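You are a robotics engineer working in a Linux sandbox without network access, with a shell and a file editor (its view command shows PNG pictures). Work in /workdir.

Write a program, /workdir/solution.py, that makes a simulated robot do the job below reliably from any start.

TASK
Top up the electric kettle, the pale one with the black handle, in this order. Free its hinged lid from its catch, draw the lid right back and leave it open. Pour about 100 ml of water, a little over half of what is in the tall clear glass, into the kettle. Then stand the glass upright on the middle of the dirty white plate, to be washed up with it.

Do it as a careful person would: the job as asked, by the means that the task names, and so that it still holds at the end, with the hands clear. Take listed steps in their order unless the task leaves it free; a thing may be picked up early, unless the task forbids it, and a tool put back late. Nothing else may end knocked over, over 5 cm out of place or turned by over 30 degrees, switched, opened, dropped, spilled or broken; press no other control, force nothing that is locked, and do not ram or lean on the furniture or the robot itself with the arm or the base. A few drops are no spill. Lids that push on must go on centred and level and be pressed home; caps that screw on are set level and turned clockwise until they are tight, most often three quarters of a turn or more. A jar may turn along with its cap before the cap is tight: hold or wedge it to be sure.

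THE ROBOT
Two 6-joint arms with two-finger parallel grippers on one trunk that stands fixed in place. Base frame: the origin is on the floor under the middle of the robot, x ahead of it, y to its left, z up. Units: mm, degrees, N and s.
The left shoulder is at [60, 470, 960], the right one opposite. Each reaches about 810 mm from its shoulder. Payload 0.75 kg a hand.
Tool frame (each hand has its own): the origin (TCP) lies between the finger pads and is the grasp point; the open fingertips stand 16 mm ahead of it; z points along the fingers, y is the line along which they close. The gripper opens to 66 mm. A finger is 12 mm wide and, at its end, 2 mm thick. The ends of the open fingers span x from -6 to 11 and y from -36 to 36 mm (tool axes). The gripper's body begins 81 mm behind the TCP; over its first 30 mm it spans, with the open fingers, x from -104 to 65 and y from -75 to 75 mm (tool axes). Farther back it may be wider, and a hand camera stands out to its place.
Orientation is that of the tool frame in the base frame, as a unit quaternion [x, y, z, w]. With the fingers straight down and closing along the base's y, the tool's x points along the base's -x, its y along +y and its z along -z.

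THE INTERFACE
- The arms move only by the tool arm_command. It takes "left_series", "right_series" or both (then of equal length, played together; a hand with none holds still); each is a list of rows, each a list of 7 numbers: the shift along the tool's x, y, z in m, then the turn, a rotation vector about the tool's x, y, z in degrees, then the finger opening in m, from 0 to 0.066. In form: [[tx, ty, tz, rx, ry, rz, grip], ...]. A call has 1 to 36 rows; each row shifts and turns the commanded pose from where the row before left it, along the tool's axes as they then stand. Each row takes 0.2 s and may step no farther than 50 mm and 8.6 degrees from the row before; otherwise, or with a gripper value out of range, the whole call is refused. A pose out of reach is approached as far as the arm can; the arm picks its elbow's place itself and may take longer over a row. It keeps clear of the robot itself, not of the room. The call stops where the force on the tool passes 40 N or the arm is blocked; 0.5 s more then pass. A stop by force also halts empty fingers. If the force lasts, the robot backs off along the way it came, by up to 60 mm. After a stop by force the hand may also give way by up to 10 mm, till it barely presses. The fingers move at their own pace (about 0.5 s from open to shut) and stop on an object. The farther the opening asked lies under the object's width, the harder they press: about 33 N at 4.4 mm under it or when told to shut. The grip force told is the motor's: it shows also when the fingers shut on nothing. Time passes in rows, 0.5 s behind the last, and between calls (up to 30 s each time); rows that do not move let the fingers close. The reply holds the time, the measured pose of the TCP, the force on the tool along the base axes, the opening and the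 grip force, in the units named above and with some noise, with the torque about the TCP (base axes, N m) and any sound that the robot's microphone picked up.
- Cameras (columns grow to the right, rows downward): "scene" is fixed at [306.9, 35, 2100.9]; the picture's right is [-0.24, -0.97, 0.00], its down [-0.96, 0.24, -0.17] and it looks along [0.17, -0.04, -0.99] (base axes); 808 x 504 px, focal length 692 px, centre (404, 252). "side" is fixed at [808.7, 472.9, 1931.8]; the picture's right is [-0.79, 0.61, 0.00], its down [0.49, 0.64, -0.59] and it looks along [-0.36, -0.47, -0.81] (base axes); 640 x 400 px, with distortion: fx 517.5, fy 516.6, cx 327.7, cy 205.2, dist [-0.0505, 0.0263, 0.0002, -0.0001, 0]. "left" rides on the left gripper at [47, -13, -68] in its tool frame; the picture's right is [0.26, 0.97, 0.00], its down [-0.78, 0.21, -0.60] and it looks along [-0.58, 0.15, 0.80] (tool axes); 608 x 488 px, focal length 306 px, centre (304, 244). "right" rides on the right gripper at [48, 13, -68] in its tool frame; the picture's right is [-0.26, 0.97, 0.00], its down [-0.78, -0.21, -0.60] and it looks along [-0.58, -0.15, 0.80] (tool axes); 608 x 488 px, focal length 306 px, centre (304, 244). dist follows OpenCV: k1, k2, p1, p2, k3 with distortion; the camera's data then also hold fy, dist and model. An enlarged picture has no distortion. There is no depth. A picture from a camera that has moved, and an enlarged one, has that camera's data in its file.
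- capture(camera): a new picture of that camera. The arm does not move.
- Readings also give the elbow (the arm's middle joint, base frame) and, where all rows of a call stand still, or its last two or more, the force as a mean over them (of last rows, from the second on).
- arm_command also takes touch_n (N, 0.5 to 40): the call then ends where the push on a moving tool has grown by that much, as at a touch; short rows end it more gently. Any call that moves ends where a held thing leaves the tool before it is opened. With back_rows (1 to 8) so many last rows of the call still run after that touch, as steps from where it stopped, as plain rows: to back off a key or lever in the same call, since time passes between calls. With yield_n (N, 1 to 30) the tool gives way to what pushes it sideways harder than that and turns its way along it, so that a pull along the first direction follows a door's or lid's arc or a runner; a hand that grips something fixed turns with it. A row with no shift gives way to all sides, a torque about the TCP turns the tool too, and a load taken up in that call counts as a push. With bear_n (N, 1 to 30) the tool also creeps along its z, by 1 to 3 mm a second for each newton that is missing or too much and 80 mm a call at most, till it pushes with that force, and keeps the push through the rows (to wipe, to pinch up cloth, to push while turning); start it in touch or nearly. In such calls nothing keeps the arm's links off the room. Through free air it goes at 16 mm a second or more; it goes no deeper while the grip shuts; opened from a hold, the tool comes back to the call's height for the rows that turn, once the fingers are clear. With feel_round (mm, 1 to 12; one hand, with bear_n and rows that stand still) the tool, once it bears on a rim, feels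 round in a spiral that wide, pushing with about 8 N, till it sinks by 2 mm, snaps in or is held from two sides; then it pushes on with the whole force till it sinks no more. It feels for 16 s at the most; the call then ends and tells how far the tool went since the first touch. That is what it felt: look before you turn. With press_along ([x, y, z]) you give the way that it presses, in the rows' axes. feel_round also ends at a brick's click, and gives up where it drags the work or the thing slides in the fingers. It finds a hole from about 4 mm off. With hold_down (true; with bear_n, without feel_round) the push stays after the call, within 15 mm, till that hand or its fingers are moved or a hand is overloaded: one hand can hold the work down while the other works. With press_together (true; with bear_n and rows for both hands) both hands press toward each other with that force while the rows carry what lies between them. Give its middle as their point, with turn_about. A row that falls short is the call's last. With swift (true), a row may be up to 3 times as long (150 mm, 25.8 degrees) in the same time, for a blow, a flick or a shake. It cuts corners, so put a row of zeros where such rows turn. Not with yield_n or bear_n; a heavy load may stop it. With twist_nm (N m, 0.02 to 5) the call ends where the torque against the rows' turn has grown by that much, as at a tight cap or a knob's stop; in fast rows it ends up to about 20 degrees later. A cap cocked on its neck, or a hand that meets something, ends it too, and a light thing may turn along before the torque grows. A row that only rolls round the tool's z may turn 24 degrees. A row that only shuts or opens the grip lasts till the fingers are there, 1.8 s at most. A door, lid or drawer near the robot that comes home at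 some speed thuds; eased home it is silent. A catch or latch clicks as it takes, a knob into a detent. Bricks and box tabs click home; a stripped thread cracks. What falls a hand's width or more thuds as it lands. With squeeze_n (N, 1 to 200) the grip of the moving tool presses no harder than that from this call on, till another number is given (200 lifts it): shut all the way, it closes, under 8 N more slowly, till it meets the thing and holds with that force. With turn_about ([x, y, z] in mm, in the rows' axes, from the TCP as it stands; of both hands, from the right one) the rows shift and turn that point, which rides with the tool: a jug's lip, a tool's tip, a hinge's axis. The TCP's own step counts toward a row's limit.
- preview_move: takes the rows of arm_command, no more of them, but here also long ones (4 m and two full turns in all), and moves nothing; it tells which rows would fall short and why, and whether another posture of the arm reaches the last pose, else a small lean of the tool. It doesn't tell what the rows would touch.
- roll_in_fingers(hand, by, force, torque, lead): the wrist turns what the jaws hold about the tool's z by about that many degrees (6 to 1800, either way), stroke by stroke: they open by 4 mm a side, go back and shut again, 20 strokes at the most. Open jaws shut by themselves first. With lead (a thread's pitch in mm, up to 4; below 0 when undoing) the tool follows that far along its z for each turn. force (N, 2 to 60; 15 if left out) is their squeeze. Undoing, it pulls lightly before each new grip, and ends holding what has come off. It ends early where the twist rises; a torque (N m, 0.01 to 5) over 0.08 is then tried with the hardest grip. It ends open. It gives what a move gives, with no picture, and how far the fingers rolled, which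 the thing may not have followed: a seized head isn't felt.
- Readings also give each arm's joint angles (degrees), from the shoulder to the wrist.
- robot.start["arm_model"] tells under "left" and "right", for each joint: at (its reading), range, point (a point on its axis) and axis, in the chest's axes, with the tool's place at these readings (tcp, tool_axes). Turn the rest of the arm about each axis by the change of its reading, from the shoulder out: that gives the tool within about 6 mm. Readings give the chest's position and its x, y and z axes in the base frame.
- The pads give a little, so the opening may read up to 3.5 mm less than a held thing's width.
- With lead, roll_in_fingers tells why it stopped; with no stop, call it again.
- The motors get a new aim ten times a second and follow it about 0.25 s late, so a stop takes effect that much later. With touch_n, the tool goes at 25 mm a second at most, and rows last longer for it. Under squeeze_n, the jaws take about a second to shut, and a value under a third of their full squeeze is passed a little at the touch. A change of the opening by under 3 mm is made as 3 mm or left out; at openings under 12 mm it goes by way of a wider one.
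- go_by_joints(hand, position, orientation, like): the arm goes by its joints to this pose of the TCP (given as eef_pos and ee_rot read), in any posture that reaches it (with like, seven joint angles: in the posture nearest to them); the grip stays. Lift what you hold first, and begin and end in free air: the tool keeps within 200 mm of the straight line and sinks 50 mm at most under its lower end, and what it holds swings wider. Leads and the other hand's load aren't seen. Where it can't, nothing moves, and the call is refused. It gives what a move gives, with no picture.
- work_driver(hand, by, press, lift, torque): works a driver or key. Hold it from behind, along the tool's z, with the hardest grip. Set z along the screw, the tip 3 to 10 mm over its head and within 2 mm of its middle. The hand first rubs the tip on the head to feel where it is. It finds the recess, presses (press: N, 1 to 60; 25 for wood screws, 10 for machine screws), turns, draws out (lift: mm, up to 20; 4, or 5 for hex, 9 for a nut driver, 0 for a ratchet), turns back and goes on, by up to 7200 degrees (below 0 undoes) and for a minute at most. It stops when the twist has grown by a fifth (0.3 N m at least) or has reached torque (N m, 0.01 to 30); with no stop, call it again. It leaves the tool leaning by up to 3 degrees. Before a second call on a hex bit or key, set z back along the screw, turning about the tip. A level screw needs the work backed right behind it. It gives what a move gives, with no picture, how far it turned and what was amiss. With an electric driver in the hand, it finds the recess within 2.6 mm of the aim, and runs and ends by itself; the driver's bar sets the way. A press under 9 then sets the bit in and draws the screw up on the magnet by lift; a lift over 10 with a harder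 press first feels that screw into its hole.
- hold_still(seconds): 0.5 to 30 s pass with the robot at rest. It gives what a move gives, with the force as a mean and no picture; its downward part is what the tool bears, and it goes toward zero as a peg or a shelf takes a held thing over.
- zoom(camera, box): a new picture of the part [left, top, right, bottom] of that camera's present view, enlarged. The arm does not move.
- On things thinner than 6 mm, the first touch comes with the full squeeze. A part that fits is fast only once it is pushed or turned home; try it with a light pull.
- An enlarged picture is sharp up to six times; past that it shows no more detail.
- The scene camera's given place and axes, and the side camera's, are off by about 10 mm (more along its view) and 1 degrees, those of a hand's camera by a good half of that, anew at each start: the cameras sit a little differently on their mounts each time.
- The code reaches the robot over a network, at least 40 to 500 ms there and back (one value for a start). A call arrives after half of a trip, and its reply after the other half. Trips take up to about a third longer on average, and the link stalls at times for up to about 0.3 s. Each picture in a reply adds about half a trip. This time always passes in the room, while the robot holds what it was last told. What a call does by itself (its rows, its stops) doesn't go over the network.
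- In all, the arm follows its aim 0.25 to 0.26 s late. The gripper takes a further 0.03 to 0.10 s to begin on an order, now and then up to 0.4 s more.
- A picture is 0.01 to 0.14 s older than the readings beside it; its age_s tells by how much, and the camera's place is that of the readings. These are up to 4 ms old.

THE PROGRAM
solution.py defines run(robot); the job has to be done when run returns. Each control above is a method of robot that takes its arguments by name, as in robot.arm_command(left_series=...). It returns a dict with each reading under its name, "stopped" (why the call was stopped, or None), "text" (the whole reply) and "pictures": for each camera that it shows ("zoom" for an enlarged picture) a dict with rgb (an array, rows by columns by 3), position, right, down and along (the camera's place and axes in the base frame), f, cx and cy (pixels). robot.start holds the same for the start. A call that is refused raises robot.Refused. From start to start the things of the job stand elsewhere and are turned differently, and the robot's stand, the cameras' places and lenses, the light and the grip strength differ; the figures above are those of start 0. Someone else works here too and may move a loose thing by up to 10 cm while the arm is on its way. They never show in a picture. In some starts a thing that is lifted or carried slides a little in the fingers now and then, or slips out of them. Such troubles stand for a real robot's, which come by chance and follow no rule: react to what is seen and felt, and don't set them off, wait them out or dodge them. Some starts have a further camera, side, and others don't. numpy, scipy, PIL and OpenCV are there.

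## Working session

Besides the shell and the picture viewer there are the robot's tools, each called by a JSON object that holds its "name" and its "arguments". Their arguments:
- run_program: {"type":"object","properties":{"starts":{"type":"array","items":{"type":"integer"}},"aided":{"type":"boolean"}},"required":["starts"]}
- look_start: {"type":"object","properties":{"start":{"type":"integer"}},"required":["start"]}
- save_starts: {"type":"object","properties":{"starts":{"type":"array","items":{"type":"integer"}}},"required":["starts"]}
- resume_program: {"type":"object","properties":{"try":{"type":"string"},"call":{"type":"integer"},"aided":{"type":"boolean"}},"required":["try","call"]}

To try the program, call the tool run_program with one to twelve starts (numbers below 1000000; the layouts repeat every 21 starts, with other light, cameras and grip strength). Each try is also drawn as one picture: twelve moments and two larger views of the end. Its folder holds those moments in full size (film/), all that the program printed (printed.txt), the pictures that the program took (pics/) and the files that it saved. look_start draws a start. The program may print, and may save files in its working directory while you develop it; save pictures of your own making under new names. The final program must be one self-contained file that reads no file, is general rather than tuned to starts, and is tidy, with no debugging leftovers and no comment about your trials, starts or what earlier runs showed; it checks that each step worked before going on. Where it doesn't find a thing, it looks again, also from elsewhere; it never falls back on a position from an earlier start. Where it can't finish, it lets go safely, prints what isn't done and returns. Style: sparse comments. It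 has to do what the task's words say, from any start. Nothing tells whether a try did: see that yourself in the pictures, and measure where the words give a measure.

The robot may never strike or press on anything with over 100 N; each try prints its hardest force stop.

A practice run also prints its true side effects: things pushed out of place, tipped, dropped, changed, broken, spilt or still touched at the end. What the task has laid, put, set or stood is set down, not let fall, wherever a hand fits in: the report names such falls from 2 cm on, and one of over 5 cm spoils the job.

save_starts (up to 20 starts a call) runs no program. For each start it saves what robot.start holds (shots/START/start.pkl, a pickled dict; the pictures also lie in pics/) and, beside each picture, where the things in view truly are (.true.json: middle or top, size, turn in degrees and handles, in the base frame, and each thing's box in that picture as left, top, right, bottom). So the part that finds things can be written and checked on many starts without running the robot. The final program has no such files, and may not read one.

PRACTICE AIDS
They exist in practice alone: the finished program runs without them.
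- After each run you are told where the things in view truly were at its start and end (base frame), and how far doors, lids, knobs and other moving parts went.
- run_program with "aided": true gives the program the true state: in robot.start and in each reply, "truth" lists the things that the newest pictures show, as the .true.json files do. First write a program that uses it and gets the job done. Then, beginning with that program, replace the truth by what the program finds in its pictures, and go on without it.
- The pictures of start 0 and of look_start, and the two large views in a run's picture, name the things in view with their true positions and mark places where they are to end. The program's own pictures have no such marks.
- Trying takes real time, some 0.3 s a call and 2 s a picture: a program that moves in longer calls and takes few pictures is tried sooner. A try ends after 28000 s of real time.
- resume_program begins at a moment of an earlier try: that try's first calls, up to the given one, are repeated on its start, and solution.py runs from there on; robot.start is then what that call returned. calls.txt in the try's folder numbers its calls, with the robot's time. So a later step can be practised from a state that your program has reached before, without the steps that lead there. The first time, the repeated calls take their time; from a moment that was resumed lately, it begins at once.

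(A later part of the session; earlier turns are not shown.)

```bash
cd /workdir; wc -l src/*.py; cat src/a_base.py src/c_arm.py
```

```text
  103 src/a_base.py
  367 src/b_see.py
  309 src/c_arm.py
  155 src/d_job.py
   63 src/dbg.py
  321 src/e_run.py
 1318 total
"""Top up the kettle: open its lid, pour in 100 ml from the glass, stand the glass on the plate.

Units are mm and degrees. A thing's pose is a row: place of its foot (3), rotation vector (3)
and, for the kettle, the angle of its lid. A tool pose is (TCP, axes) as the motors read them.
"""
import itertools

import cv2
import numpy as np
from scipy import ndimage as ndi
from scipy.spatial.transform import Rotation as Rot

COUNTER = 910.0
WIDE = 66.0
POUR_ML = 100.0
UP = np.array([0.0, 0.0, 1.0])
RNG = np.random.default_rng(0)


class Trouble(Exception):
    """A step did not work."""


def unit(v):
    return v / np.maximum(np.linalg.norm(v, axis=-1, keepdims=True), 1e-9)


def xyz(x, y, z):
    return np.stack(np.broadcast_arrays(x, y, z), -1).astype(float)


def spin(degrees):
    return Rot.from_rotvec(np.array(degrees, float), degrees=True).as_matrix()


def turn_of(R):
    return Rot.from_matrix(R).as_rotvec(degrees=True)


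def rz(degrees):
    c, s = np.cos(np.radians(degrees)), np.sin(np.radians(degrees))
    return np.array([[c, -s, 0], [s, c, 0], [0, 0, 1]])


def ry(degrees):
    c, s = np.cos(np.radians(degrees)), np.sin(np.radians(degrees))
    return np.array([[c, 0, s], [0, 1, 0], [-s, 0, c]])


def aim(yaw, pitch, roll=0.0):
    """Tool axes with the fingers toward yaw and pitched down; unrolled, the camera is underneath."""
    return rz(yaw) @ ry(90 + pitch) @ rz(roll)


def bearing(v):
    return np.degrees(np.arctan2(v[1], v[0]))


def apart(a, b):
    return float(np.hypot(a[0] - b[0], a[1] - b[1]))


# ---------------------------------------------------------------- shapes of the things

# Kettle: x toward the handle, z up from the foot.
RIM = 196.0
LID_OPEN = 82.0
HINGE = np.array([58.5, 0, 199])
KNOB = np.array([-15.5, 0, 222.2])
HANDLE = xyz([64, 85, 100, 121, 123, 125, 101, 80], 0, [178, 178, 178, 164, 110, 65, 46, 40])
GLASS_TOP, GLASS_FLOOR = 150.0, 13.0
GRIP_HEIGHT, GRIP_PITCH = 68.0, 28.0
PLATE_FLOOR = 6.0


def kettle_radius(z):
    return 79 - 0.1145 * (z - 20)


def glass_radius(z):
    return 30 + 0.01 * z


def water_ml(level=GLASS_TOP, tilt=0.0):
    """What the glass holds up to a level, or at most at a tilt."""
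    z = np.linspace(GLASS_FLOOR, level, 200)
    r = glass_radius(z) - 2.5
    c = ((r[-1] - (GLASS_TOP - z) / np.tan(np.radians(max(tilt, 1e-3)))) / r).clip(-1, 1) if tilt else -1
    return float(np.mean(r ** 2 * (np.arccos(c) - c * np.sqrt(1 - c * c))) * (level - GLASS_FLOOR) / 1000)


def tilt_keeping(ml):
    tilts = np.arange(90, 20, -0.5)
    return float(np.interp(ml, [water_ml(tilt=t) for t in tilts], tilts))


def swing(points, angle):
    """Points (1 or M, ..., 3) of the shut lid, with the lid opened by each of M angles."""
    a = np.radians(angle).reshape((-1,) + (1,) * (points.ndim - 2))
    u, v, w = np.moveaxis(points - HINGE, -1, 0)
    return HINGE + xyz(u * np.cos(a) + w * np.sin(a), v, w * np.cos(a) - u * np.sin(a))


# ---------------------------------------------------------------- room to move

def cylinder_gap(p, radius, top):
    side, above = np.hypot(p[..., 0], p[..., 1]) - radius, p[..., 2] - top
    return np.hypot(side.clip(0), above.clip(0)) + np.maximum(side, above).clip(None, 0)


def rod_gap(p, a, b, radius):
    t = (((p - a) @ (b - a)) / ((b - a) @ (b - a))).clip(0, 1)
    return np.linalg.norm(p - a - t[..., None] * (b - a), axis=-1) - radius


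def lid_gap(p, angle):
    p = swing(p, -np.asarray(angle, float))
    r = np.hypot(p[..., 0], p[..., 1])
    out = np.maximum(r - 58, -43 - p[..., 0])
    off = np.maximum(p[..., 2] - 209 + 7 * (r.clip(0, 58) / 58) ** 2, RIM - p[..., 2])
    return np.hypot(out.clip(0), off.clip(0)) + np.maximum(out, off).clip(None, 0)


class Room:
    """What is known of the things, and how far points are from them."""

    def __init__(self):
        self.kettle = self.glass = self.plate = self.wall = None
        self.held = False

    def in_kettle(self, points):
        return (points - self.kettle[:3]) @ rz(self.kettle[5])

    def kettle_gap(self, points, lid=None):
        p = self.in_kettle(points)
        lid = [self.kettle[6]] if lid is None else lid
        switch = rz(-62)[:, 0]
        rods = [(HANDLE[0], HANDLE[2], 12), (HANDLE[2], HANDLE[3], 12), (HANDLE[3], HANDLE[5], 12),
                (HANDLE[5], HANDLE[7], 16), (xyz(-52, 0, 165), xyz(-64, 0, 184), 15),
                (80 * switch + 22 * UP, 108 * switch + 22 * UP, 17)]
        gaps = [cylinder_gap(p, kettle_radius(p[..., 2].clip(0, RIM)), RIM), lid_gap(p, lid)]
        return np.min(gaps + [rod_gap(p, *rod) for rod in rods], 0)

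    def gap(self, points, skip=(), lid=None):
        """Distance of points (M, N, 3) from all that must not be touched."""
        x, y, z = np.moveaxis(points, -1, 0)
        gaps = [650 - y]
        if 'counter' not in skip:
            gaps.append(z - COUNTER)
        if self.wall:
            gaps += [np.maximum(self.wall - 300 - x, z - 1150), np.maximum(self.wall - 370 - x, 1390 - z)]
        if self.kettle is not None and 'kettle' not in skip:
            gaps.append(self.kettle_gap(points, lid))
            if lid is None:
                knob = swing(KNOB[None, None], [self.kettle[6]])
                gaps.append(np.linalg.norm(self.in_kettle(points) - knob, axis=-1) - 13)
        if self.plate is not None and 'plate' not in skip:
            gaps.append(cylinder_gap(points - self.plate[:3], 135, 25))
        if not self.held and 'glass' not in skip:
            if self.glass is None:
                gaps.append(np.maximum(250 - x, z - COUNTER - GLASS_TOP))
            else:
                gaps.append(cylinder_gap(points - self.glass[:3], 32, GLASS_TOP))
        return np.min(gaps, 0)


# ---------------------------------------------------------------- arms

UPPER_ARM, FOREARM, HAND, KINK = 305.9, 300.0, 200.0, 11.3
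JOINT_MIN = np.array([-120, -95, 12, -165, -98, -168])
JOINT_MAX = np.array([120, 66, 168, 165, 119, 168])
REACH = 594.0
PARKED = np.array([0, -56, 116, 0, 52, 0.0])
HAND_BALLS = np.array(
    [(x, y, -87, 17) for x in (-12, 6) for y in range(-60, 61, 24)]
    + [(48, 8, -76, 21), (48, -8, -76, 21), (38, 0, -102, 22), (-85, 0, -113, 35), (-50, 0, -118, 20)]
    + [(0, 0, z, 42) for z in (-125, -150, -175, -200)], float)
FINGER = [(x, y, z) for z, xs, ys in ((16, (-1.6, 8.6), (0, 2)), (6, (-5, 11), (1, 6)), (-6, (-9, 14), (2, 11)),
                                      (-22, (-15, 18), (4, 18)), (-40, (-21, 23), (5, 25)), (-58, (-27, 27), (5, 28)))
          for x in xs for y in ys]


class Arm:
    def __init__(self, robot, name, room):
        self.robot, self.name, self.room = robot, name, room
        self.side = 1 if name == 'left' else -1
        self.shoulder = np.array([60, 470 * self.side, 960.0])
        self.signs = np.array([-self.side, 1, 1, -self.side, 1, -self.side])
        self.mount = nominal_mount(self.side)
        self.fix = np.eye(3)    # the tool's true axes in those that are read
        self.load = None        # the held glass's foot and axis in the true tool frame
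        self.grip = WIDE
        self.note(robot.start)
        self.rest_at(self.p, self.R)

    def note(self, reply):
        self.p = np.array(reply[self.name + '_eef_pos'], float)
        self.R = Rot.from_quat(reply[self.name + '_ee_rot']).as_matrix()
        self.q = np.delete(reply[self.name + '_joint angles'], 2) * self.signs
        self.opening = reply[self.name + '_opening']
        return reply

    def rest_at(self, p, R):
        self.goal = self.sent = (p, R)
        self.sag, self.twist = np.zeros(3), np.zeros(3)

    def links(self, q):
        R = rz(q[0])
        elbow = self.shoulder + R @ ry(q[1] + KINK)[:, 2] * UPPER_ARM
        R = R @ ry(q[1] + q[2])
        wrist = elbow + R[:, 2] * FOREARM
        R = R @ rz(q[3]) @ ry(q[4]) @ rz(q[5])
        return wrist + R[:, 2] * HAND, R, elbow, wrist

    def joints(self, p, R, near):
        """The posture for a pose that is nearest to a given one, or None."""
        w = p - R[:, 2] * HAND - self.shoulder
        d = np.linalg.norm(w)
        if not 120 < d < REACH:
            return None
        bend = np.arccos((d * d - UPPER_ARM ** 2 - FOREARM ** 2) / (2 * UPPER_ARM * FOREARM))
        lean = np.arctan2(np.hypot(w[0], w[1]), w[2])
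        lean -= np.arctan2(FOREARM * np.sin(bend), UPPER_ARM + FOREARM * np.cos(bend))
        lean, bend = np.degrees([lean, bend])
        M = (rz(bearing(w)) @ ry(lean + bend)).T @ R
        q4 = bearing(M[:, 2]) if np.hypot(M[0, 2], M[1, 2]) > 0.01 else near[3]
        q4 = near[3] + (q4 - near[3] + 90) % 180 - 90
        M = rz(q4).T @ M
        q = np.array([bearing(w), lean - KINK, bend + KINK, q4, bearing(M[[2, 0], 2]), bearing(M[1, [1, 0]])])
        return q if (q > JOINT_MIN).all() and (q < JOINT_MAX).all() else None

    def trace(self, poses, near=PARKED):
        """Postures along a path of poses; None if it is out of reach or the wrist would whip round."""
        out = []
        for p, R in poses:
            q = self.joints(p, R, near)
            if q is None or (out and np.abs(q - near).max() > 32):
                return None
            out.append(q)
            near = q
        return np.array(out)

    def stretch(self, postures):
        """A cost for working near the end of the reach."""
        return ((62 - postures[:, 2].min()).clip(0) / 10) ** 2

    def room_left(self, postures, skip=(), lid=None, opening=None, fingers=True):
        """The least gap to the room at each posture."""
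        p, R, elbow, wrist = (np.array(a) for a in zip(*map(self.links, postures)))
        balls = HAND_BALLS
        if fingers:
            tips = np.concatenate(finger_points(FINGER, self.opening if opening is None else opening))
            balls = np.r_[balls, np.c_[tips, np.ones(len(tips))]]
        if self.load is not None and 'load' not in skip:
            foot, axis = self.load
            t = np.linspace(0, 2 * np.pi, 10, endpoint=False)[:, None]
            side = unit(np.cross(axis, UP))
            hoop = 31 * (side * np.cos(t) + np.cross(axis, side) * np.sin(t))
            skin = np.concatenate([foot + h * axis + hoop for h in np.linspace(0, GLASS_TOP, 9)])
            balls = np.r_[balls, np.c_[skin, np.ones(len(skin))]]
        hand = p[:, None] + balls[:, :3] @ (R @ self.fix).transpose(0, 2, 1)
        forearm = elbow[:, None] + (wrist - elbow)[:, None] * np.linspace(0, 0.85, 6)[:, None]
        radii = np.r_[balls[:, 3], np.full(6, 44)]
        return (self.room.gap(np.concatenate([hand, forearm], 1), skip, lid) - radii).min(1)

    def send(self, poses, **options):
        for i in range(0, len(poses), 36):
            rows = []
            for self.goal in poses[i:i + 36]:
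                p, R = self.goal[0] + self.sag, self.goal[1] @ spin(self.twist)
                p0, R0 = self.sent
                rows.append([float(v) for v in (*(R0.T @ (p - p0) / 1000), *turn_of(R0.T @ R), self.grip / 1000)])
                self.sent = (p, R)
            reply = self.note(self.robot.arm_command(**{self.name + '_series': rows}, **options))
            if reply['stopped']:
                self.rest_at(self.p, self.R)
                raise Trouble(f"the {self.name} arm was stopped: {reply['stopped']}")

    def follow(self, poses, mm=20.0, degrees=5.0):
        """Move through poses, easing in and out, by about mm and degrees a row at most."""
        poses = [self.goal] + list(poses)
        legs = [(a, b[0] - a[0], turn_of(a[1].T @ b[1])) for a, b in zip(poses, poses[1:])]
        size = np.array([max(np.linalg.norm(d) / mm, np.linalg.norm(r) / degrees, 1e-6) for _, d, r in legs])
        pace = np.ones(int(np.ceil(size.sum())) + 2)
        pace[[0, -1]] = 0.35
        ends, rows = np.cumsum(size), []
        for s in np.cumsum(pace) / pace.sum() * ends[-1]:
            i = min(np.searchsorted(ends, s), len(legs) - 1)
            (p, R), d, r = legs[i]
            part = 1 - (ends[i] - s) / size[i]
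            rows.append((p + d * part, R @ spin(r * part)))
        self.send(rows)

    def settle(self, within=1.2):
        """Make up for the give of the joints, till the tool reads where it should be."""
        for _ in range(4):
            off, turn = self.goal[0] - self.p, turn_of(self.R.T @ self.goal[1])
            if np.linalg.norm(off) > 25:
                raise Trouble(f'the {self.name} hand is not where it was sent')
            if np.linalg.norm(off) < within and np.abs(turn[1:]).max() < 0.6:
                return
            # A sideways turn is left alone: with a straight wrist it would whip the forearm round.
            level = self.goal[1].T @ unit(np.cross(UP, self.goal[1][:, 2]))
            self.sag = self.sag + 0.8 * off
            self.twist = self.twist + 0.7 * (level * (turn @ level) + UP * turn[2]).clip(-3, 3)
            self.send([self.goal])

    def set_grip(self, opening, **options):
        self.grip = opening
        self.send([self.goal] * 3, **options)

    def route(self, goal):
        """Postures to pass on a free way to a goal."""
        start = self.q
        ends = self.room_left([start, goal])

        def free(way):
            marks = [start] + way + [goal]
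            qs = np.concatenate([np.linspace(a, b, 2 + int(np.abs(b - a).max() / 3)) for a, b in zip(marks, marks[1:])])
            tcp = np.array([self.links(q)[0] for q in qs])
            need = np.min([end - 3 + 0.2 * np.linalg.norm(tcp - at, axis=1) for end, at in zip(ends, tcp[[0, -1]])], 0)
            return (self.room_left(qs) > np.minimum(need, 35)).all()

        def drawn_back(q, lift):
            return (q - lift * np.array([0, 1, -0.3, 0, 0, 0])).clip(JOINT_MIN, JOINT_MAX)

        ways = [[]] + [way for lift in (10, 20, 35) for way in (
            [drawn_back(start, lift)], [drawn_back(goal, lift)], [drawn_back(start, lift), drawn_back(goal, lift)])]
        ways += [[np.r_[start[0], PARKED[1:]], np.r_[goal[0], PARKED[1:]]]]
        ways += [[(q + RNG.normal(0, 14, 6)).clip(JOINT_MIN, JOINT_MAX) for q in (drawn_back(start, 15), drawn_back(goal, 15))]
                 for _ in range(150)]
        for way in ways:
            if free(way):
                return way + [goal]
        raise Trouble(f'the {self.name} arm has no free way')

    def travel(self, goal):
        """Take the empty hand to a posture."""
        if np.abs(goal - self.q).max() < 1.5:
            return self.follow([self.links(goal)[:2]])
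        for q in self.route(goal):
            self.go_by_joints(q)

    def go_by_joints(self, q):
        p, R = self.links(q)[:2]
        try:
            reply = self.robot.go_by_joints(hand=self.name, position=p.tolist(), like=np.insert(q * self.signs, 2, 0).tolist(),
                                            orientation=Rot.from_matrix(R).as_quat().tolist())
        except self.robot.Refused:
            if np.abs(q - self.q).max() < 15:
                return self.follow([(p, R)])
            self.go_by_joints((q + self.q) / 2)
            return self.go_by_joints(q)
        self.note(reply)
        if reply['stopped']:
            self.rest_at(self.p, self.R)
            raise Trouble(f"the {self.name} arm was stopped: {reply['stopped']}")
        self.rest_at(p, R)

    def capture(self):
        return View(self.note(self.robot.capture(camera=self.name))['pictures'][self.name])

    def look(self):
        """A picture from the hand, with the camera's true place and axes."""
        view = self.capture()
        self.place(view)
        cover = [(-4, -1.5, 18), (11, -1.5, 18), (11, 4, 18), (-4, 4, 18), (-27, 5, -50), (-27, 33, -50),
                 (21, 2, -25), (19, 23, -25), (22, 5, -45), (22, 33, -45)]
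        for finger in finger_points(cover, self.opening):
            view.hide(self.p + finger @ (self.R @ self.fix).T)
        tiles = fit_tiles(view)
        view.true = tiles is not None and (self.room.wall is None or (
            abs(tiles[1] - self.room.wall) < 30 and np.linalg.norm(turn_of(tiles[0])) < 10))
        if view.true:
            self.fix = self.R.T @ tiles[0] @ self.R @ self.fix
            self.place(view)
            self.room.wall = self.room.wall or tiles[1]
        return view

    def place(self, view):
        R = self.R @ self.fix
        view.eye, view.axes = self.p + R @ self.mount[0], R @ self.mount[1]

    def calibrate(self):
        """Find the camera's mount and the tool's true axes, facing the bright wall."""
        views, best = [], 0
        for yaw, opening in ((0, 30), (0, WIDE), (-12 * self.side, WIDE), (10 * self.side, WIDE)):
            self.travel(PARKED + [yaw, 0, 0, 0, 0, 0])
            self.set_grip(opening)
            views.append((self.capture(), self.opening))
            if len(views) > 1:
                self.mount, best = fit_mount(views, self.side)
                if self.look().true and best > 0.42:
                    return
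        if best < 0.3:
            raise Trouble(f'the {self.name} camera does not show the fingers')

    def upright(self, p, axis, swerve=0.0):
        """The pose at p that sets an axis of the tool upright, the fingers swerving from straight out."""
        a = self.fix @ axis
        return p, aim(bearing(p - self.shoulder) + swerve, np.degrees(np.arcsin(-a[2])), bearing([-a[0], a[1]]))

    def viewpoints(self, target, distance, dip):
        """Free postures, best first, whose camera looks down at a target, below the fingertips."""
        for swerve, farther, steeper in itertools.product((0, -20, 20, -40, 40), (1, 0.8, 1.25, 1.6, 0.65), (0, 12, -10)):
            R = aim(bearing(target - self.shoulder) + swerve, dip + steeper + 16)
            ray = aim(bearing(target - self.shoulder) + swerve, dip + steeper)[:, 2]
            q = self.joints(target - ray * distance * farther - R @ (self.mount[0] * [1, 0, 1]), R, PARKED)
            if q is not None and q[2] > 45 and self.room_left([q])[0] > 28:
                yield q
```

```bash
cd /workdir; cat src/b_see.py
```

```text
# ---------------------------------------------------------------- matching outlines in pictures

K = 6   # points to a stroke of an outline


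class View:
    """A picture with the place and axes of its camera."""

    def __init__(self, picture):
        self.rgb = np.asarray(picture['rgb'])[..., :3]
        self.f = picture['f']
        self.centre = np.array([picture['cx'], picture['cy']])
        self.eye = np.array(picture['position'], float)
        self.axes = np.array([picture[k] for k in ('right', 'down', 'along')], float).T
        self.clear = np.ones(self.rgb.shape[:2], np.float32)
        self.blurs = {}

    def pixels(self, d):
        return d[..., :2] / np.maximum(d[..., 2:], 5) * self.f + self.centre

    def project(self, points):
        return self.pixels((points - self.eye) @ self.axes)

    def hide(self, points):
        cv2.fillConvexPoly(self.clear, cv2.convexHull(self.project(points).astype(np.int32)), 0)

    def blurred(self, sigma):
        if sigma not in self.blurs:
            self.blurs[sigma] = np.log(cv2.GaussianBlur(self.rgb.astype(np.float32), (0, 0), sigma) + 15)
        return self.blurs[sigma]

    def scales(self, pose, mm):
        """Blurs from that many mm at the thing down to a pixel."""
        first = max(1.5, mm * self.f / np.linalg.norm(pose[:3] + 100 * UP - self.eye))
        return [round(s, 1) for s in np.geomspace(first, 1, 2 + int(np.log2(first)))]

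    def across(self, uv, sigma):
        """Mean log colours left of, on and right of each stroke."""
        t = unit(uv[..., -1:, :] - uv[..., :1, :])
        n = np.stack([-t[..., 1], t[..., 0]], -1) * (1.3 * sigma + 0.3)
        return [np.einsum('mgkc->mgc', sample(self.blurred(sigma), uv + s * n)) / K for s in (-1, 0, 1)]

    def edge_strength(self, uv, sigma):
        """How well each stroke lies on a step or a thin line, from 0 to 1; hidden ones count as plain."""
        a, b, c = self.across(uv, sigma)
        e = np.sqrt(np.einsum('mgc->mg', (a - c) ** 2 + 0.6 * (a + c - 2 * b) ** 2) / 3)
        shown = sample(self.clear, uv[:, :, K // 2], cv2.BORDER_CONSTANT)
        return shown * e / (e + 0.15) + 0.3 * (1 - shown)

    def shade(self, x, points, sigma):
        return sample(self.blurred(sigma), self.project(x[:, None, :3] + points)).mean(1)


def sample(image, uv, border=cv2.BORDER_REPLICATE):
    grid = (uv.reshape(len(uv), -1, 2) - 0.5).astype(np.float32)
    return cv2.remap(image, grid, None, cv2.INTER_LINEAR, borderMode=border).reshape(uv.shape[:-1] + image.shape[2:])


def steps(a, b, strokes):
    return a + (b - a) * (np.arange(strokes * K).reshape(strokes, K) + 0.5) / (strokes * K)


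def ring(r, z, strokes, half=np.pi):
    t = steps(-half, half, strokes)
    return xyz(r * np.cos(t), r * np.sin(t), z)


def flanks(eye, radius, low, high, strokes):
    """The two side edges of an upright cone, seen from each eye."""
    cos = radius(eye[:, 2]) / np.hypot(eye[:, 0], eye[:, 1]).clip(1e-6)
    t = np.arctan2(eye[:, 1], eye[:, 0])[:, None] + np.arccos(cos.clip(-1, 1))[:, None] * [-1, 1]
    t, z = t[:, :, None, None], steps(low, high, strokes)
    sides = xyz(radius(z) * np.cos(t), radius(z) * np.sin(t), z)
    return sides.reshape(len(eye), -1, K, 3), (np.abs(cos) < 1)[:, None]


def facing(eye, strokes, rise=0.115):
    mid = strokes[..., K // 2, :]
    return ((unit(mid * [1, 1, 0]) + rise * UP) * (eye[:, None] - mid)).sum(-1) > 0


def gather(eye, *parts):
    strokes = [np.broadcast_to(s, (len(eye),) + s.shape[-3:]) for s, _ in parts]
    weights = [np.broadcast_to(w, s.shape[:2]) for s, (_, w) in zip(strokes, parts)]
    return np.concatenate(strokes, 1), np.concatenate(weights, 1).astype(float)


def glass_outline(eye, x):
    floor, foot = ring(29.7, 14.2, 16), ring(28.8, 1, 12)
    return gather(eye, flanks(eye, glass_radius, 15, 148, 9), (ring(30.7, 149.2, 16), 1),
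                  (floor, 1.5 * facing(eye, floor)), (foot, 0.4 * facing(eye, foot)))


def plate_outline(eye, x):
    return gather(eye, (ring(134, 24, 36), 1))


def body_outline(eye, x):
    base = ring(78.2, 18, 10)
    return gather(eye, flanks(eye, kettle_radius, 25, 165, 3), (base, facing(eye, base)), (ring(58, 194, 10), 1))


def spouted(strokes):
    grow = 1 + 0.336 * (1 - np.abs(np.arctan2(strokes[..., 1], -strokes[..., 0])) / 0.59).clip(0) ** 1.8
    return strokes * xyz(grow, grow, 1)


def past_body(eye, strokes):
    mid = strokes[..., K // 2, :]
    p = mid[:, :, None] + unit(eye[:, None] - mid)[:, :, None] * np.array([[10], [30], [60], [100], [150]])
    return ~((np.hypot(p[..., 0], p[..., 1]) < kettle_radius(p[..., 2]) - 2) & (p[..., 2] < RIM - 1)).any(-1)


def kettle_outline(eye, x):
    lid, shut = x[:, 6], x[:, 6:7] < 8
    lid_eye = swing(eye[:, None], -lid)[:, 0]
    base, band, rim = ring(78.2, 18, 20), spouted(ring(58.3, 192.4, 24)), spouted(ring(58.4, RIM, 24))
    edge, front = ring(58, 199.6, 14, 2.39), xyz(-42.5, steps(-35, 35, 4), 198.5)
    to_eye = unit(lid_eye - KNOB)
    wide = unit(np.cross(UP, to_eye))
    tall = np.cross(to_eye, wide) * np.sqrt(4.2 ** 2 + (11.2 ** 2 - 4.2 ** 2) * to_eye[:, 2:] ** 2)
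    t = steps(0, 2 * np.pi, 8)[..., None]
    knob = KNOB + 11.2 * wide[:, None, None] * np.cos(t) + tall[:, None, None] * np.sin(t)
    run = np.diff(HANDLE, axis=0)
    bar = HANDLE[:-1, None] + run[:, None] * steps(0, 1, 1)[..., None]
    out = 11 * unit(np.cross(run, eye[:, None] - HANDLE[1:]))[:, :, None]
    bar = np.concatenate([bar + out, bar - out], 1)
    return gather(
        eye, flanks(eye, kettle_radius, 25, 165, 6), (base, facing(eye, base)), (band, facing(eye, band)),
        (rim, np.where(rim[:, K // 2, 0] < -44, 1, 0.6 * ~shut) * ~facing(eye, rim, -0.3)),
        (swing(edge[None], lid), ~shut | ~facing(lid_eye, edge, -0.3)), (swing(front[None], lid), 1),
        (swing(knob, lid), 0.7 * (lid_eye[:, 2:] > 190)), (bar, past_body(eye, bar)))


def kettle_colours(view, x, sigma):
    """A pale body under a dark top."""
    d = view.eye - x[:, :3]
    t, z = np.arctan2(d[:, 1:2], d[:, :1]) + np.tile([-0.9, -0.3, 0.3, 0.9], 2), np.repeat([60, 130], 4)
    pale = view.shade(x, xyz(kettle_radius(z) * np.cos(t), kettle_radius(z) * np.sin(t), z), sigma)
    dark = view.shade(x, ring(35, 198, 2).reshape(-1, 3), sigma)
    return 0.3 * (pale.min(1) - dark.max(1)).clip(-0.5, 0.7)


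def plate_colours(view, x, sigma):
    """A white dish with a stain, on the dark counter."""
    white, around, stain = (view.shade(x, ring(r, z, 4).reshape(-1, 3), sigma) for r, z in ((105, 18), (160, 0), (20, 6)))
    return 0.3 * (white.min(1) - around.max(1)).clip(-0.5, 0.7) + 0.2 * (white.min(1) - stain[:, 2]).clip(0, 0.3)


def drawn(view, outline, x):
    """Pixels and weights of an outline's strokes for each pose in x."""
    R = spin(x[:, 3:6])
    eye = np.einsum('mji,mj->mi', R, view.eye - x[:, :3])
    strokes, weight = outline(eye, x)
    d = (strokes.reshape(len(x), -1, 3) - eye[:, None]) @ (R.transpose(0, 2, 1) @ view.axes)
    return view.pixels(d).reshape(strokes.shape[:3] + (2,)), weight


def matcher(view, outline, colours=None):
    def score(x, sigma):
        uv, weight = drawn(view, outline, x)
        value = (view.edge_strength(uv, sigma) * weight).sum(1) / weight.sum(1).clip(1e-6)
        return value + colours(view, x, sigma) if colours else value
    return score


def sharpness(view, outline, pose):
    """How much better the outline lies where it is than a few pixels aside."""
    uv, weight = drawn(view, outline, pose[None])
    t = np.linspace(0, 2 * np.pi, 12, endpoint=False)
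    aside = view.edge_strength(uv + 9 * np.stack([np.cos(t), np.sin(t)], 1)[:, None, None], 1).mean(0)
    return float(((view.edge_strength(uv, 1)[0] - aside) * weight[0]).sum() / weight.sum().clip(1e-6))


def peaks(score, x, sigma, count, gap):
    """The best rows of x that lie apart from each other."""
    value = np.concatenate([score(x[i:i + 800], sigma) for i in range(0, len(x), 800)])
    out = []
    while len(out) < count and np.isfinite(value.max()):
        out.append(x[value.argmax()])
        value[np.linalg.norm(x - out[-1], axis=1) < gap] = -np.inf
    return out


def climb(score, seeds, spread, sigmas, count=160):
    """Cross-entropy search from each seed through ever sharper pictures; gives the best pose and its score."""
    free = np.flatnonzero(spread)
    spread = np.array(spread, float)[free]
    share = np.log(count // 10 + 0.5) - np.log(np.arange(count // 10) + 1)
    share /= share.sum()
    fits = []
    for seed in seeds:
        x, cov = np.array(seed, float), np.eye(len(free))
        for sigma in np.repeat(sigmas, 4):
            d = RNG.standard_normal((count, len(free))) @ np.linalg.cholesky(cov).T
            tries = np.tile(x, (count, 1))
            tries[:, free] += d * spread
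            value = score(tries, sigma) - 0.002 * (((tries - seed)[:, free] / spread) ** 2).sum(1)
            best = np.argsort(-value)[:len(share)]
            x = share @ tries[best]
            cov = 0.3 * cov + 0.7 * (d[best].T * share) @ d[best] + 1e-7 * np.eye(len(free))
        fits.append((x, float(score(x[None], sigmas[-1])[0])))
    return max(fits, key=lambda fit: fit[1])


def spots(centre, reach, step):
    t = np.arange(-reach, reach + 0.1, step)
    dx, dy = (a.ravel() for a in np.meshgrid(t, t))
    x = np.tile(np.array(centre, float), (len(dx), 1))
    x[:, :2] += np.stack([dx, dy], 1)
    return x[np.hypot(dx, dy) <= reach + 0.1]


def find_plate(view, near, reach, rise):
    score, sigmas = matcher(view, plate_outline, plate_colours), view.scales(near, 7)
    return climb(score, peaks(score, spots(near, reach, 9), sigmas[0], 3, 40), [6, 6, rise, 0, 0, 0], sigmas, 80)


def find_body(view, near, reach):
    score, sigmas = matcher(view, body_outline, kettle_colours), view.scales(near, 4.5)
    return climb(score, peaks(score, spots(near, reach, 7), sigmas[0], 4, 40), [5, 5, 4, 0, 0, 0, 0], sigmas, 80)


def fit_kettle(view, near, rise, yaws=(0,), lids=None):
    """The kettle's pose close to a given one, trying these changes of yaw and these angles of the lid."""
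    score, sigmas = matcher(view, kettle_outline), view.scales(near, 2.5)
    x = np.array([[*near[:5], near[5] + yaw, lid] for yaw in yaws for lid in (lids or [near[6]])])
    seeds = peaks(score, x, sigmas[0], 4, 20)
    fits = [climb(score, [s, s], [4, 4, rise, 0, 0, 3, 4 * (s[6] > 0)], sigmas) for s in seeds]
    return max(fits, key=lambda fit: fit[1])[0]


def find_glass(view, near, reach, free):
    score, sigmas = matcher(view, glass_outline), view.scales(near, 2)
    x = spots(near, reach, 3)
    x = x[free(x[:, :3])]
    if not len(x):
        return near
    return climb(score, peaks(score, x, sigmas[0], 8, 10), [2.5, 2.5, 3.5, 0, 0, 0], sigmas, 100)[0]


def fit_held_glass(view, near):
    """The pose of the glass between the fingers, where it may have slid or turned."""
    score = matcher(view, glass_outline)
    grip = near[:3] + spin(near[3:]) @ UP * GRIP_HEIGHT

    def about_grip(x):
        return np.c_[x[:, :3] - spin(x[:, 3:])[:, :, 2] * GRIP_HEIGHT, x[:, 3:]]

    seeds = [np.r_[grip + spin(near[3:]) @ UP * slide, near[3:]] for slide in (0, 0, -6, 6, -13)]
    x, _ = climb(lambda x, sigma: score(about_grip(x), sigma), seeds, [1.5, 1.5, 3, 2.5, 2.5, 0], (4, 2.5, 1.5, 1))
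    return about_grip(x[None])[0]


def level_outline(eye, x):
    line = ring(28.3, 0, 20)
    return gather(eye, (line + x[:, 6, None, None, None] * UP, np.where(facing(eye, line, 0), 1, 0.3)))


def water_level(view, glass):
    """Height of the water's surface above the foot of an upright glass."""
    x = np.array([[*glass, level] for level in np.arange(22, 118, 0.2)])
    value = matcher(view, level_outline)(x, 1)
    return x[value.argmax(), 6]


# ---------------------------------------------------------------- where a hand camera truly is

def nominal_mount(side):
    along = unit(np.array([-0.576, 0.154 * side, 0.803]))
    right = unit(np.cross(along, UP))
    return np.array([47.2, -12.7 * side, -67.8]), np.stack([right, np.cross(along, right), along], 1)


def finger_points(points, opening):
    """Points given from one finger's pad, on both fingers in the tool frame."""
    return [(np.array(points, float) + [0, opening / 2, 0]) * [1, s, 1] for s in (1, -1)]


def finger_edges(opening):
    out = []
    for ends, strokes in (([(-1.6, 0, 16), (-21.3, 5.4, -40)], 8), ([(8.55, 0, 16), (-1.6, 0, 16)], 2),
                          ([(14.6, 14.9, -14), (8.55, 2, 16)], 6)):
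        for (a, b), way in zip(finger_points(ends, opening), (1, -1)):
            out.append(a + (b - a) * steps(0.05, 0.95, strokes)[:, ::way, None])
    return np.concatenate(out)


def fit_mount(views, side):
    """Place and axes of a hand's camera in the tool frame, from the dark fingers' outlines, and the score."""
    eye, axes = nominal_mount(side)

    def score(x, sigma):
        total = 0
        for view, opening in views:
            d = finger_edges(opening).reshape(-1, 3) - (eye + x[:, :3] @ axes.T)[:, None]
            uv = view.pixels(d @ (spin(x[:, 3:]) @ axes)).reshape(len(x), -1, K, 2)
            inside, _, outside = view.across(uv, sigma)
            step = (np.exp(outside) - np.exp(inside)).mean(-1)
            total = total + (step / (np.abs(step) + 50)).mean(1)
        return total / len(views)

    t = np.arange(-12, 12.1, 1.5)
    grid = np.pad(np.stack(np.meshgrid(t, t, 2 * t), -1).reshape(-1, 3), ((0, 0), (0, 3)))
    x, value = climb(score, peaks(score, grid, 4, 5, 5), [1.5, 1.5, 3, 0.35, 0.35, 0.35], (3, 1.8, 1, 0.7))
    return (eye + axes @ x[:3], spin(x[3:]) @ axes), value


def thin_lines(view):
    """Pixels on thin bright lines, with the lines' directions."""
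    g = np.log(view.rgb[..., 2].astype(np.float32) + 12)
    gx, gy, xx, xy, yy = (ndi.gaussian_filter(g, 1.3, order=o) for o in ((0, 1), (1, 0), (0, 2), (1, 1), (2, 0)))
    half, angle = np.hypot((xx - yy) / 2, xy), 0.5 * np.arctan2(-2 * xy, yy - xx)
    bend, nx, ny = (xx + yy) / 2 - half, np.cos(angle), np.sin(angle)
    t = -(gx * nx + gy * ny) / np.minimum(bend, -1e-9)
    on = (bend < -0.008) & (np.abs(bend + 2 * half) < -0.45 * bend) & (np.abs(t * nx) < 0.5) & (np.abs(t * ny) < 0.5)
    on &= (ndi.minimum_filter(g, 9) > np.log(47)) & (view.clear > 0)
    v, u = np.nonzero(on)
    return np.stack([u + (t * nx)[on], v + (t * ny)[on]], 1) + 0.5, np.stack([-ny[on], nx[on]], 1)


def fit_tiles(view):
    """From the wall's diagonal 100 mm tiles: the turn that sets the camera's axes right, and the wall's x."""
    diagonals = np.array([[0, 1, 1], [0, 1, -1]]) / np.sqrt(2)
    uv, run = thin_lines(view)
    ray = unit(np.c_[(uv - view.centre) / view.f, np.ones(len(uv))] @ view.axes.T)
    plane = unit(np.cross(ray, run @ view.axes[:, :2].T))
    miss = np.abs(plane @ diagonals.T) / np.sqrt(1.0001 - (ray @ diagonals.T) ** 2)
    keep = (miss.min(1) < 0.25) & (ray[:, 0] > 0.4) & (ray[:, 2] > -0.45)
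    ray, family = ray[keep], miss.argmin(1)[keep]
    if len(ray) < 300:
        return None
    across = diagonals[1 - family]

    # The right turn makes both families of joints periodic on the wall.
    t = np.arange(-9, 9.1, 1.5)
    turns = np.stack(np.meshgrid(t, t, t), -1).reshape(-1, 3)
    turns = spin(turns[np.linalg.norm(turns, axis=1) < 10.6])
    few = slice(None, None, max(1, len(ray) // 1200))
    r = ray[few] @ turns.transpose(0, 2, 1)
    bins = np.round((r * across[few]).sum(2) / r[..., 0] * 128).astype(int) % 1024
    bins += 1024 * family[few] + 2048 * np.arange(len(turns))[:, None]
    rates = np.fft.rfftfreq(1024, 1 / 128)
    band = (rates > 3.2) & (rates < 12.5)
    waves = np.fft.rfft(np.bincount(bins.ravel(), minlength=2048 * len(turns)).reshape(-1, 2, 1024))[..., band]
    power = np.sqrt(np.abs(waves)).sum(1) / rates[band] ** 0.05
    i, j = np.unravel_index(power.argmax(), power.shape)
    E, rate, phase = turns[i], rates[band][j], -np.angle(waves[i, :, j]) / (2 * np.pi)

    for k in range(24):
        r = ray @ E.T
        w = (r * across).sum(1) / r[:, 0]
        slope = (across - w[:, None] * [1, 0, 0]) / r[:, :1]
        px = view.f / rate / np.linalg.norm(slope, axis=1)
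        off = ((w * rate - phase[family] + 0.5) % 1 - 0.5) * px
        J = np.c_[np.cross(r, slope) * rate, w, family - 1, -family] * px[:, None]
        weight = (1 - (off / max(1.4, 8 * 0.8 ** k)) ** 2).clip(0) ** 2
        H = J.T @ (J * weight[:, None]) + 1e-6 * np.eye(6)
        d = -np.linalg.solve(H, J.T @ (weight * off))
        E, rate, phase = spin(np.degrees(d[:3])) @ E, rate + d[3], phase + d[4:]
    hits = np.bincount(family[np.abs(off) < 1], minlength=2)
    doubt = np.degrees(np.sqrt(np.diag(np.linalg.inv(H))[:3].max()))
    if hits.min() < 120 or hits.sum() < 0.2 * len(ray) or doubt > 0.3 or not 3 < rate < 13:
        return None
    return E, view.eye[0] + 100 * rate
```

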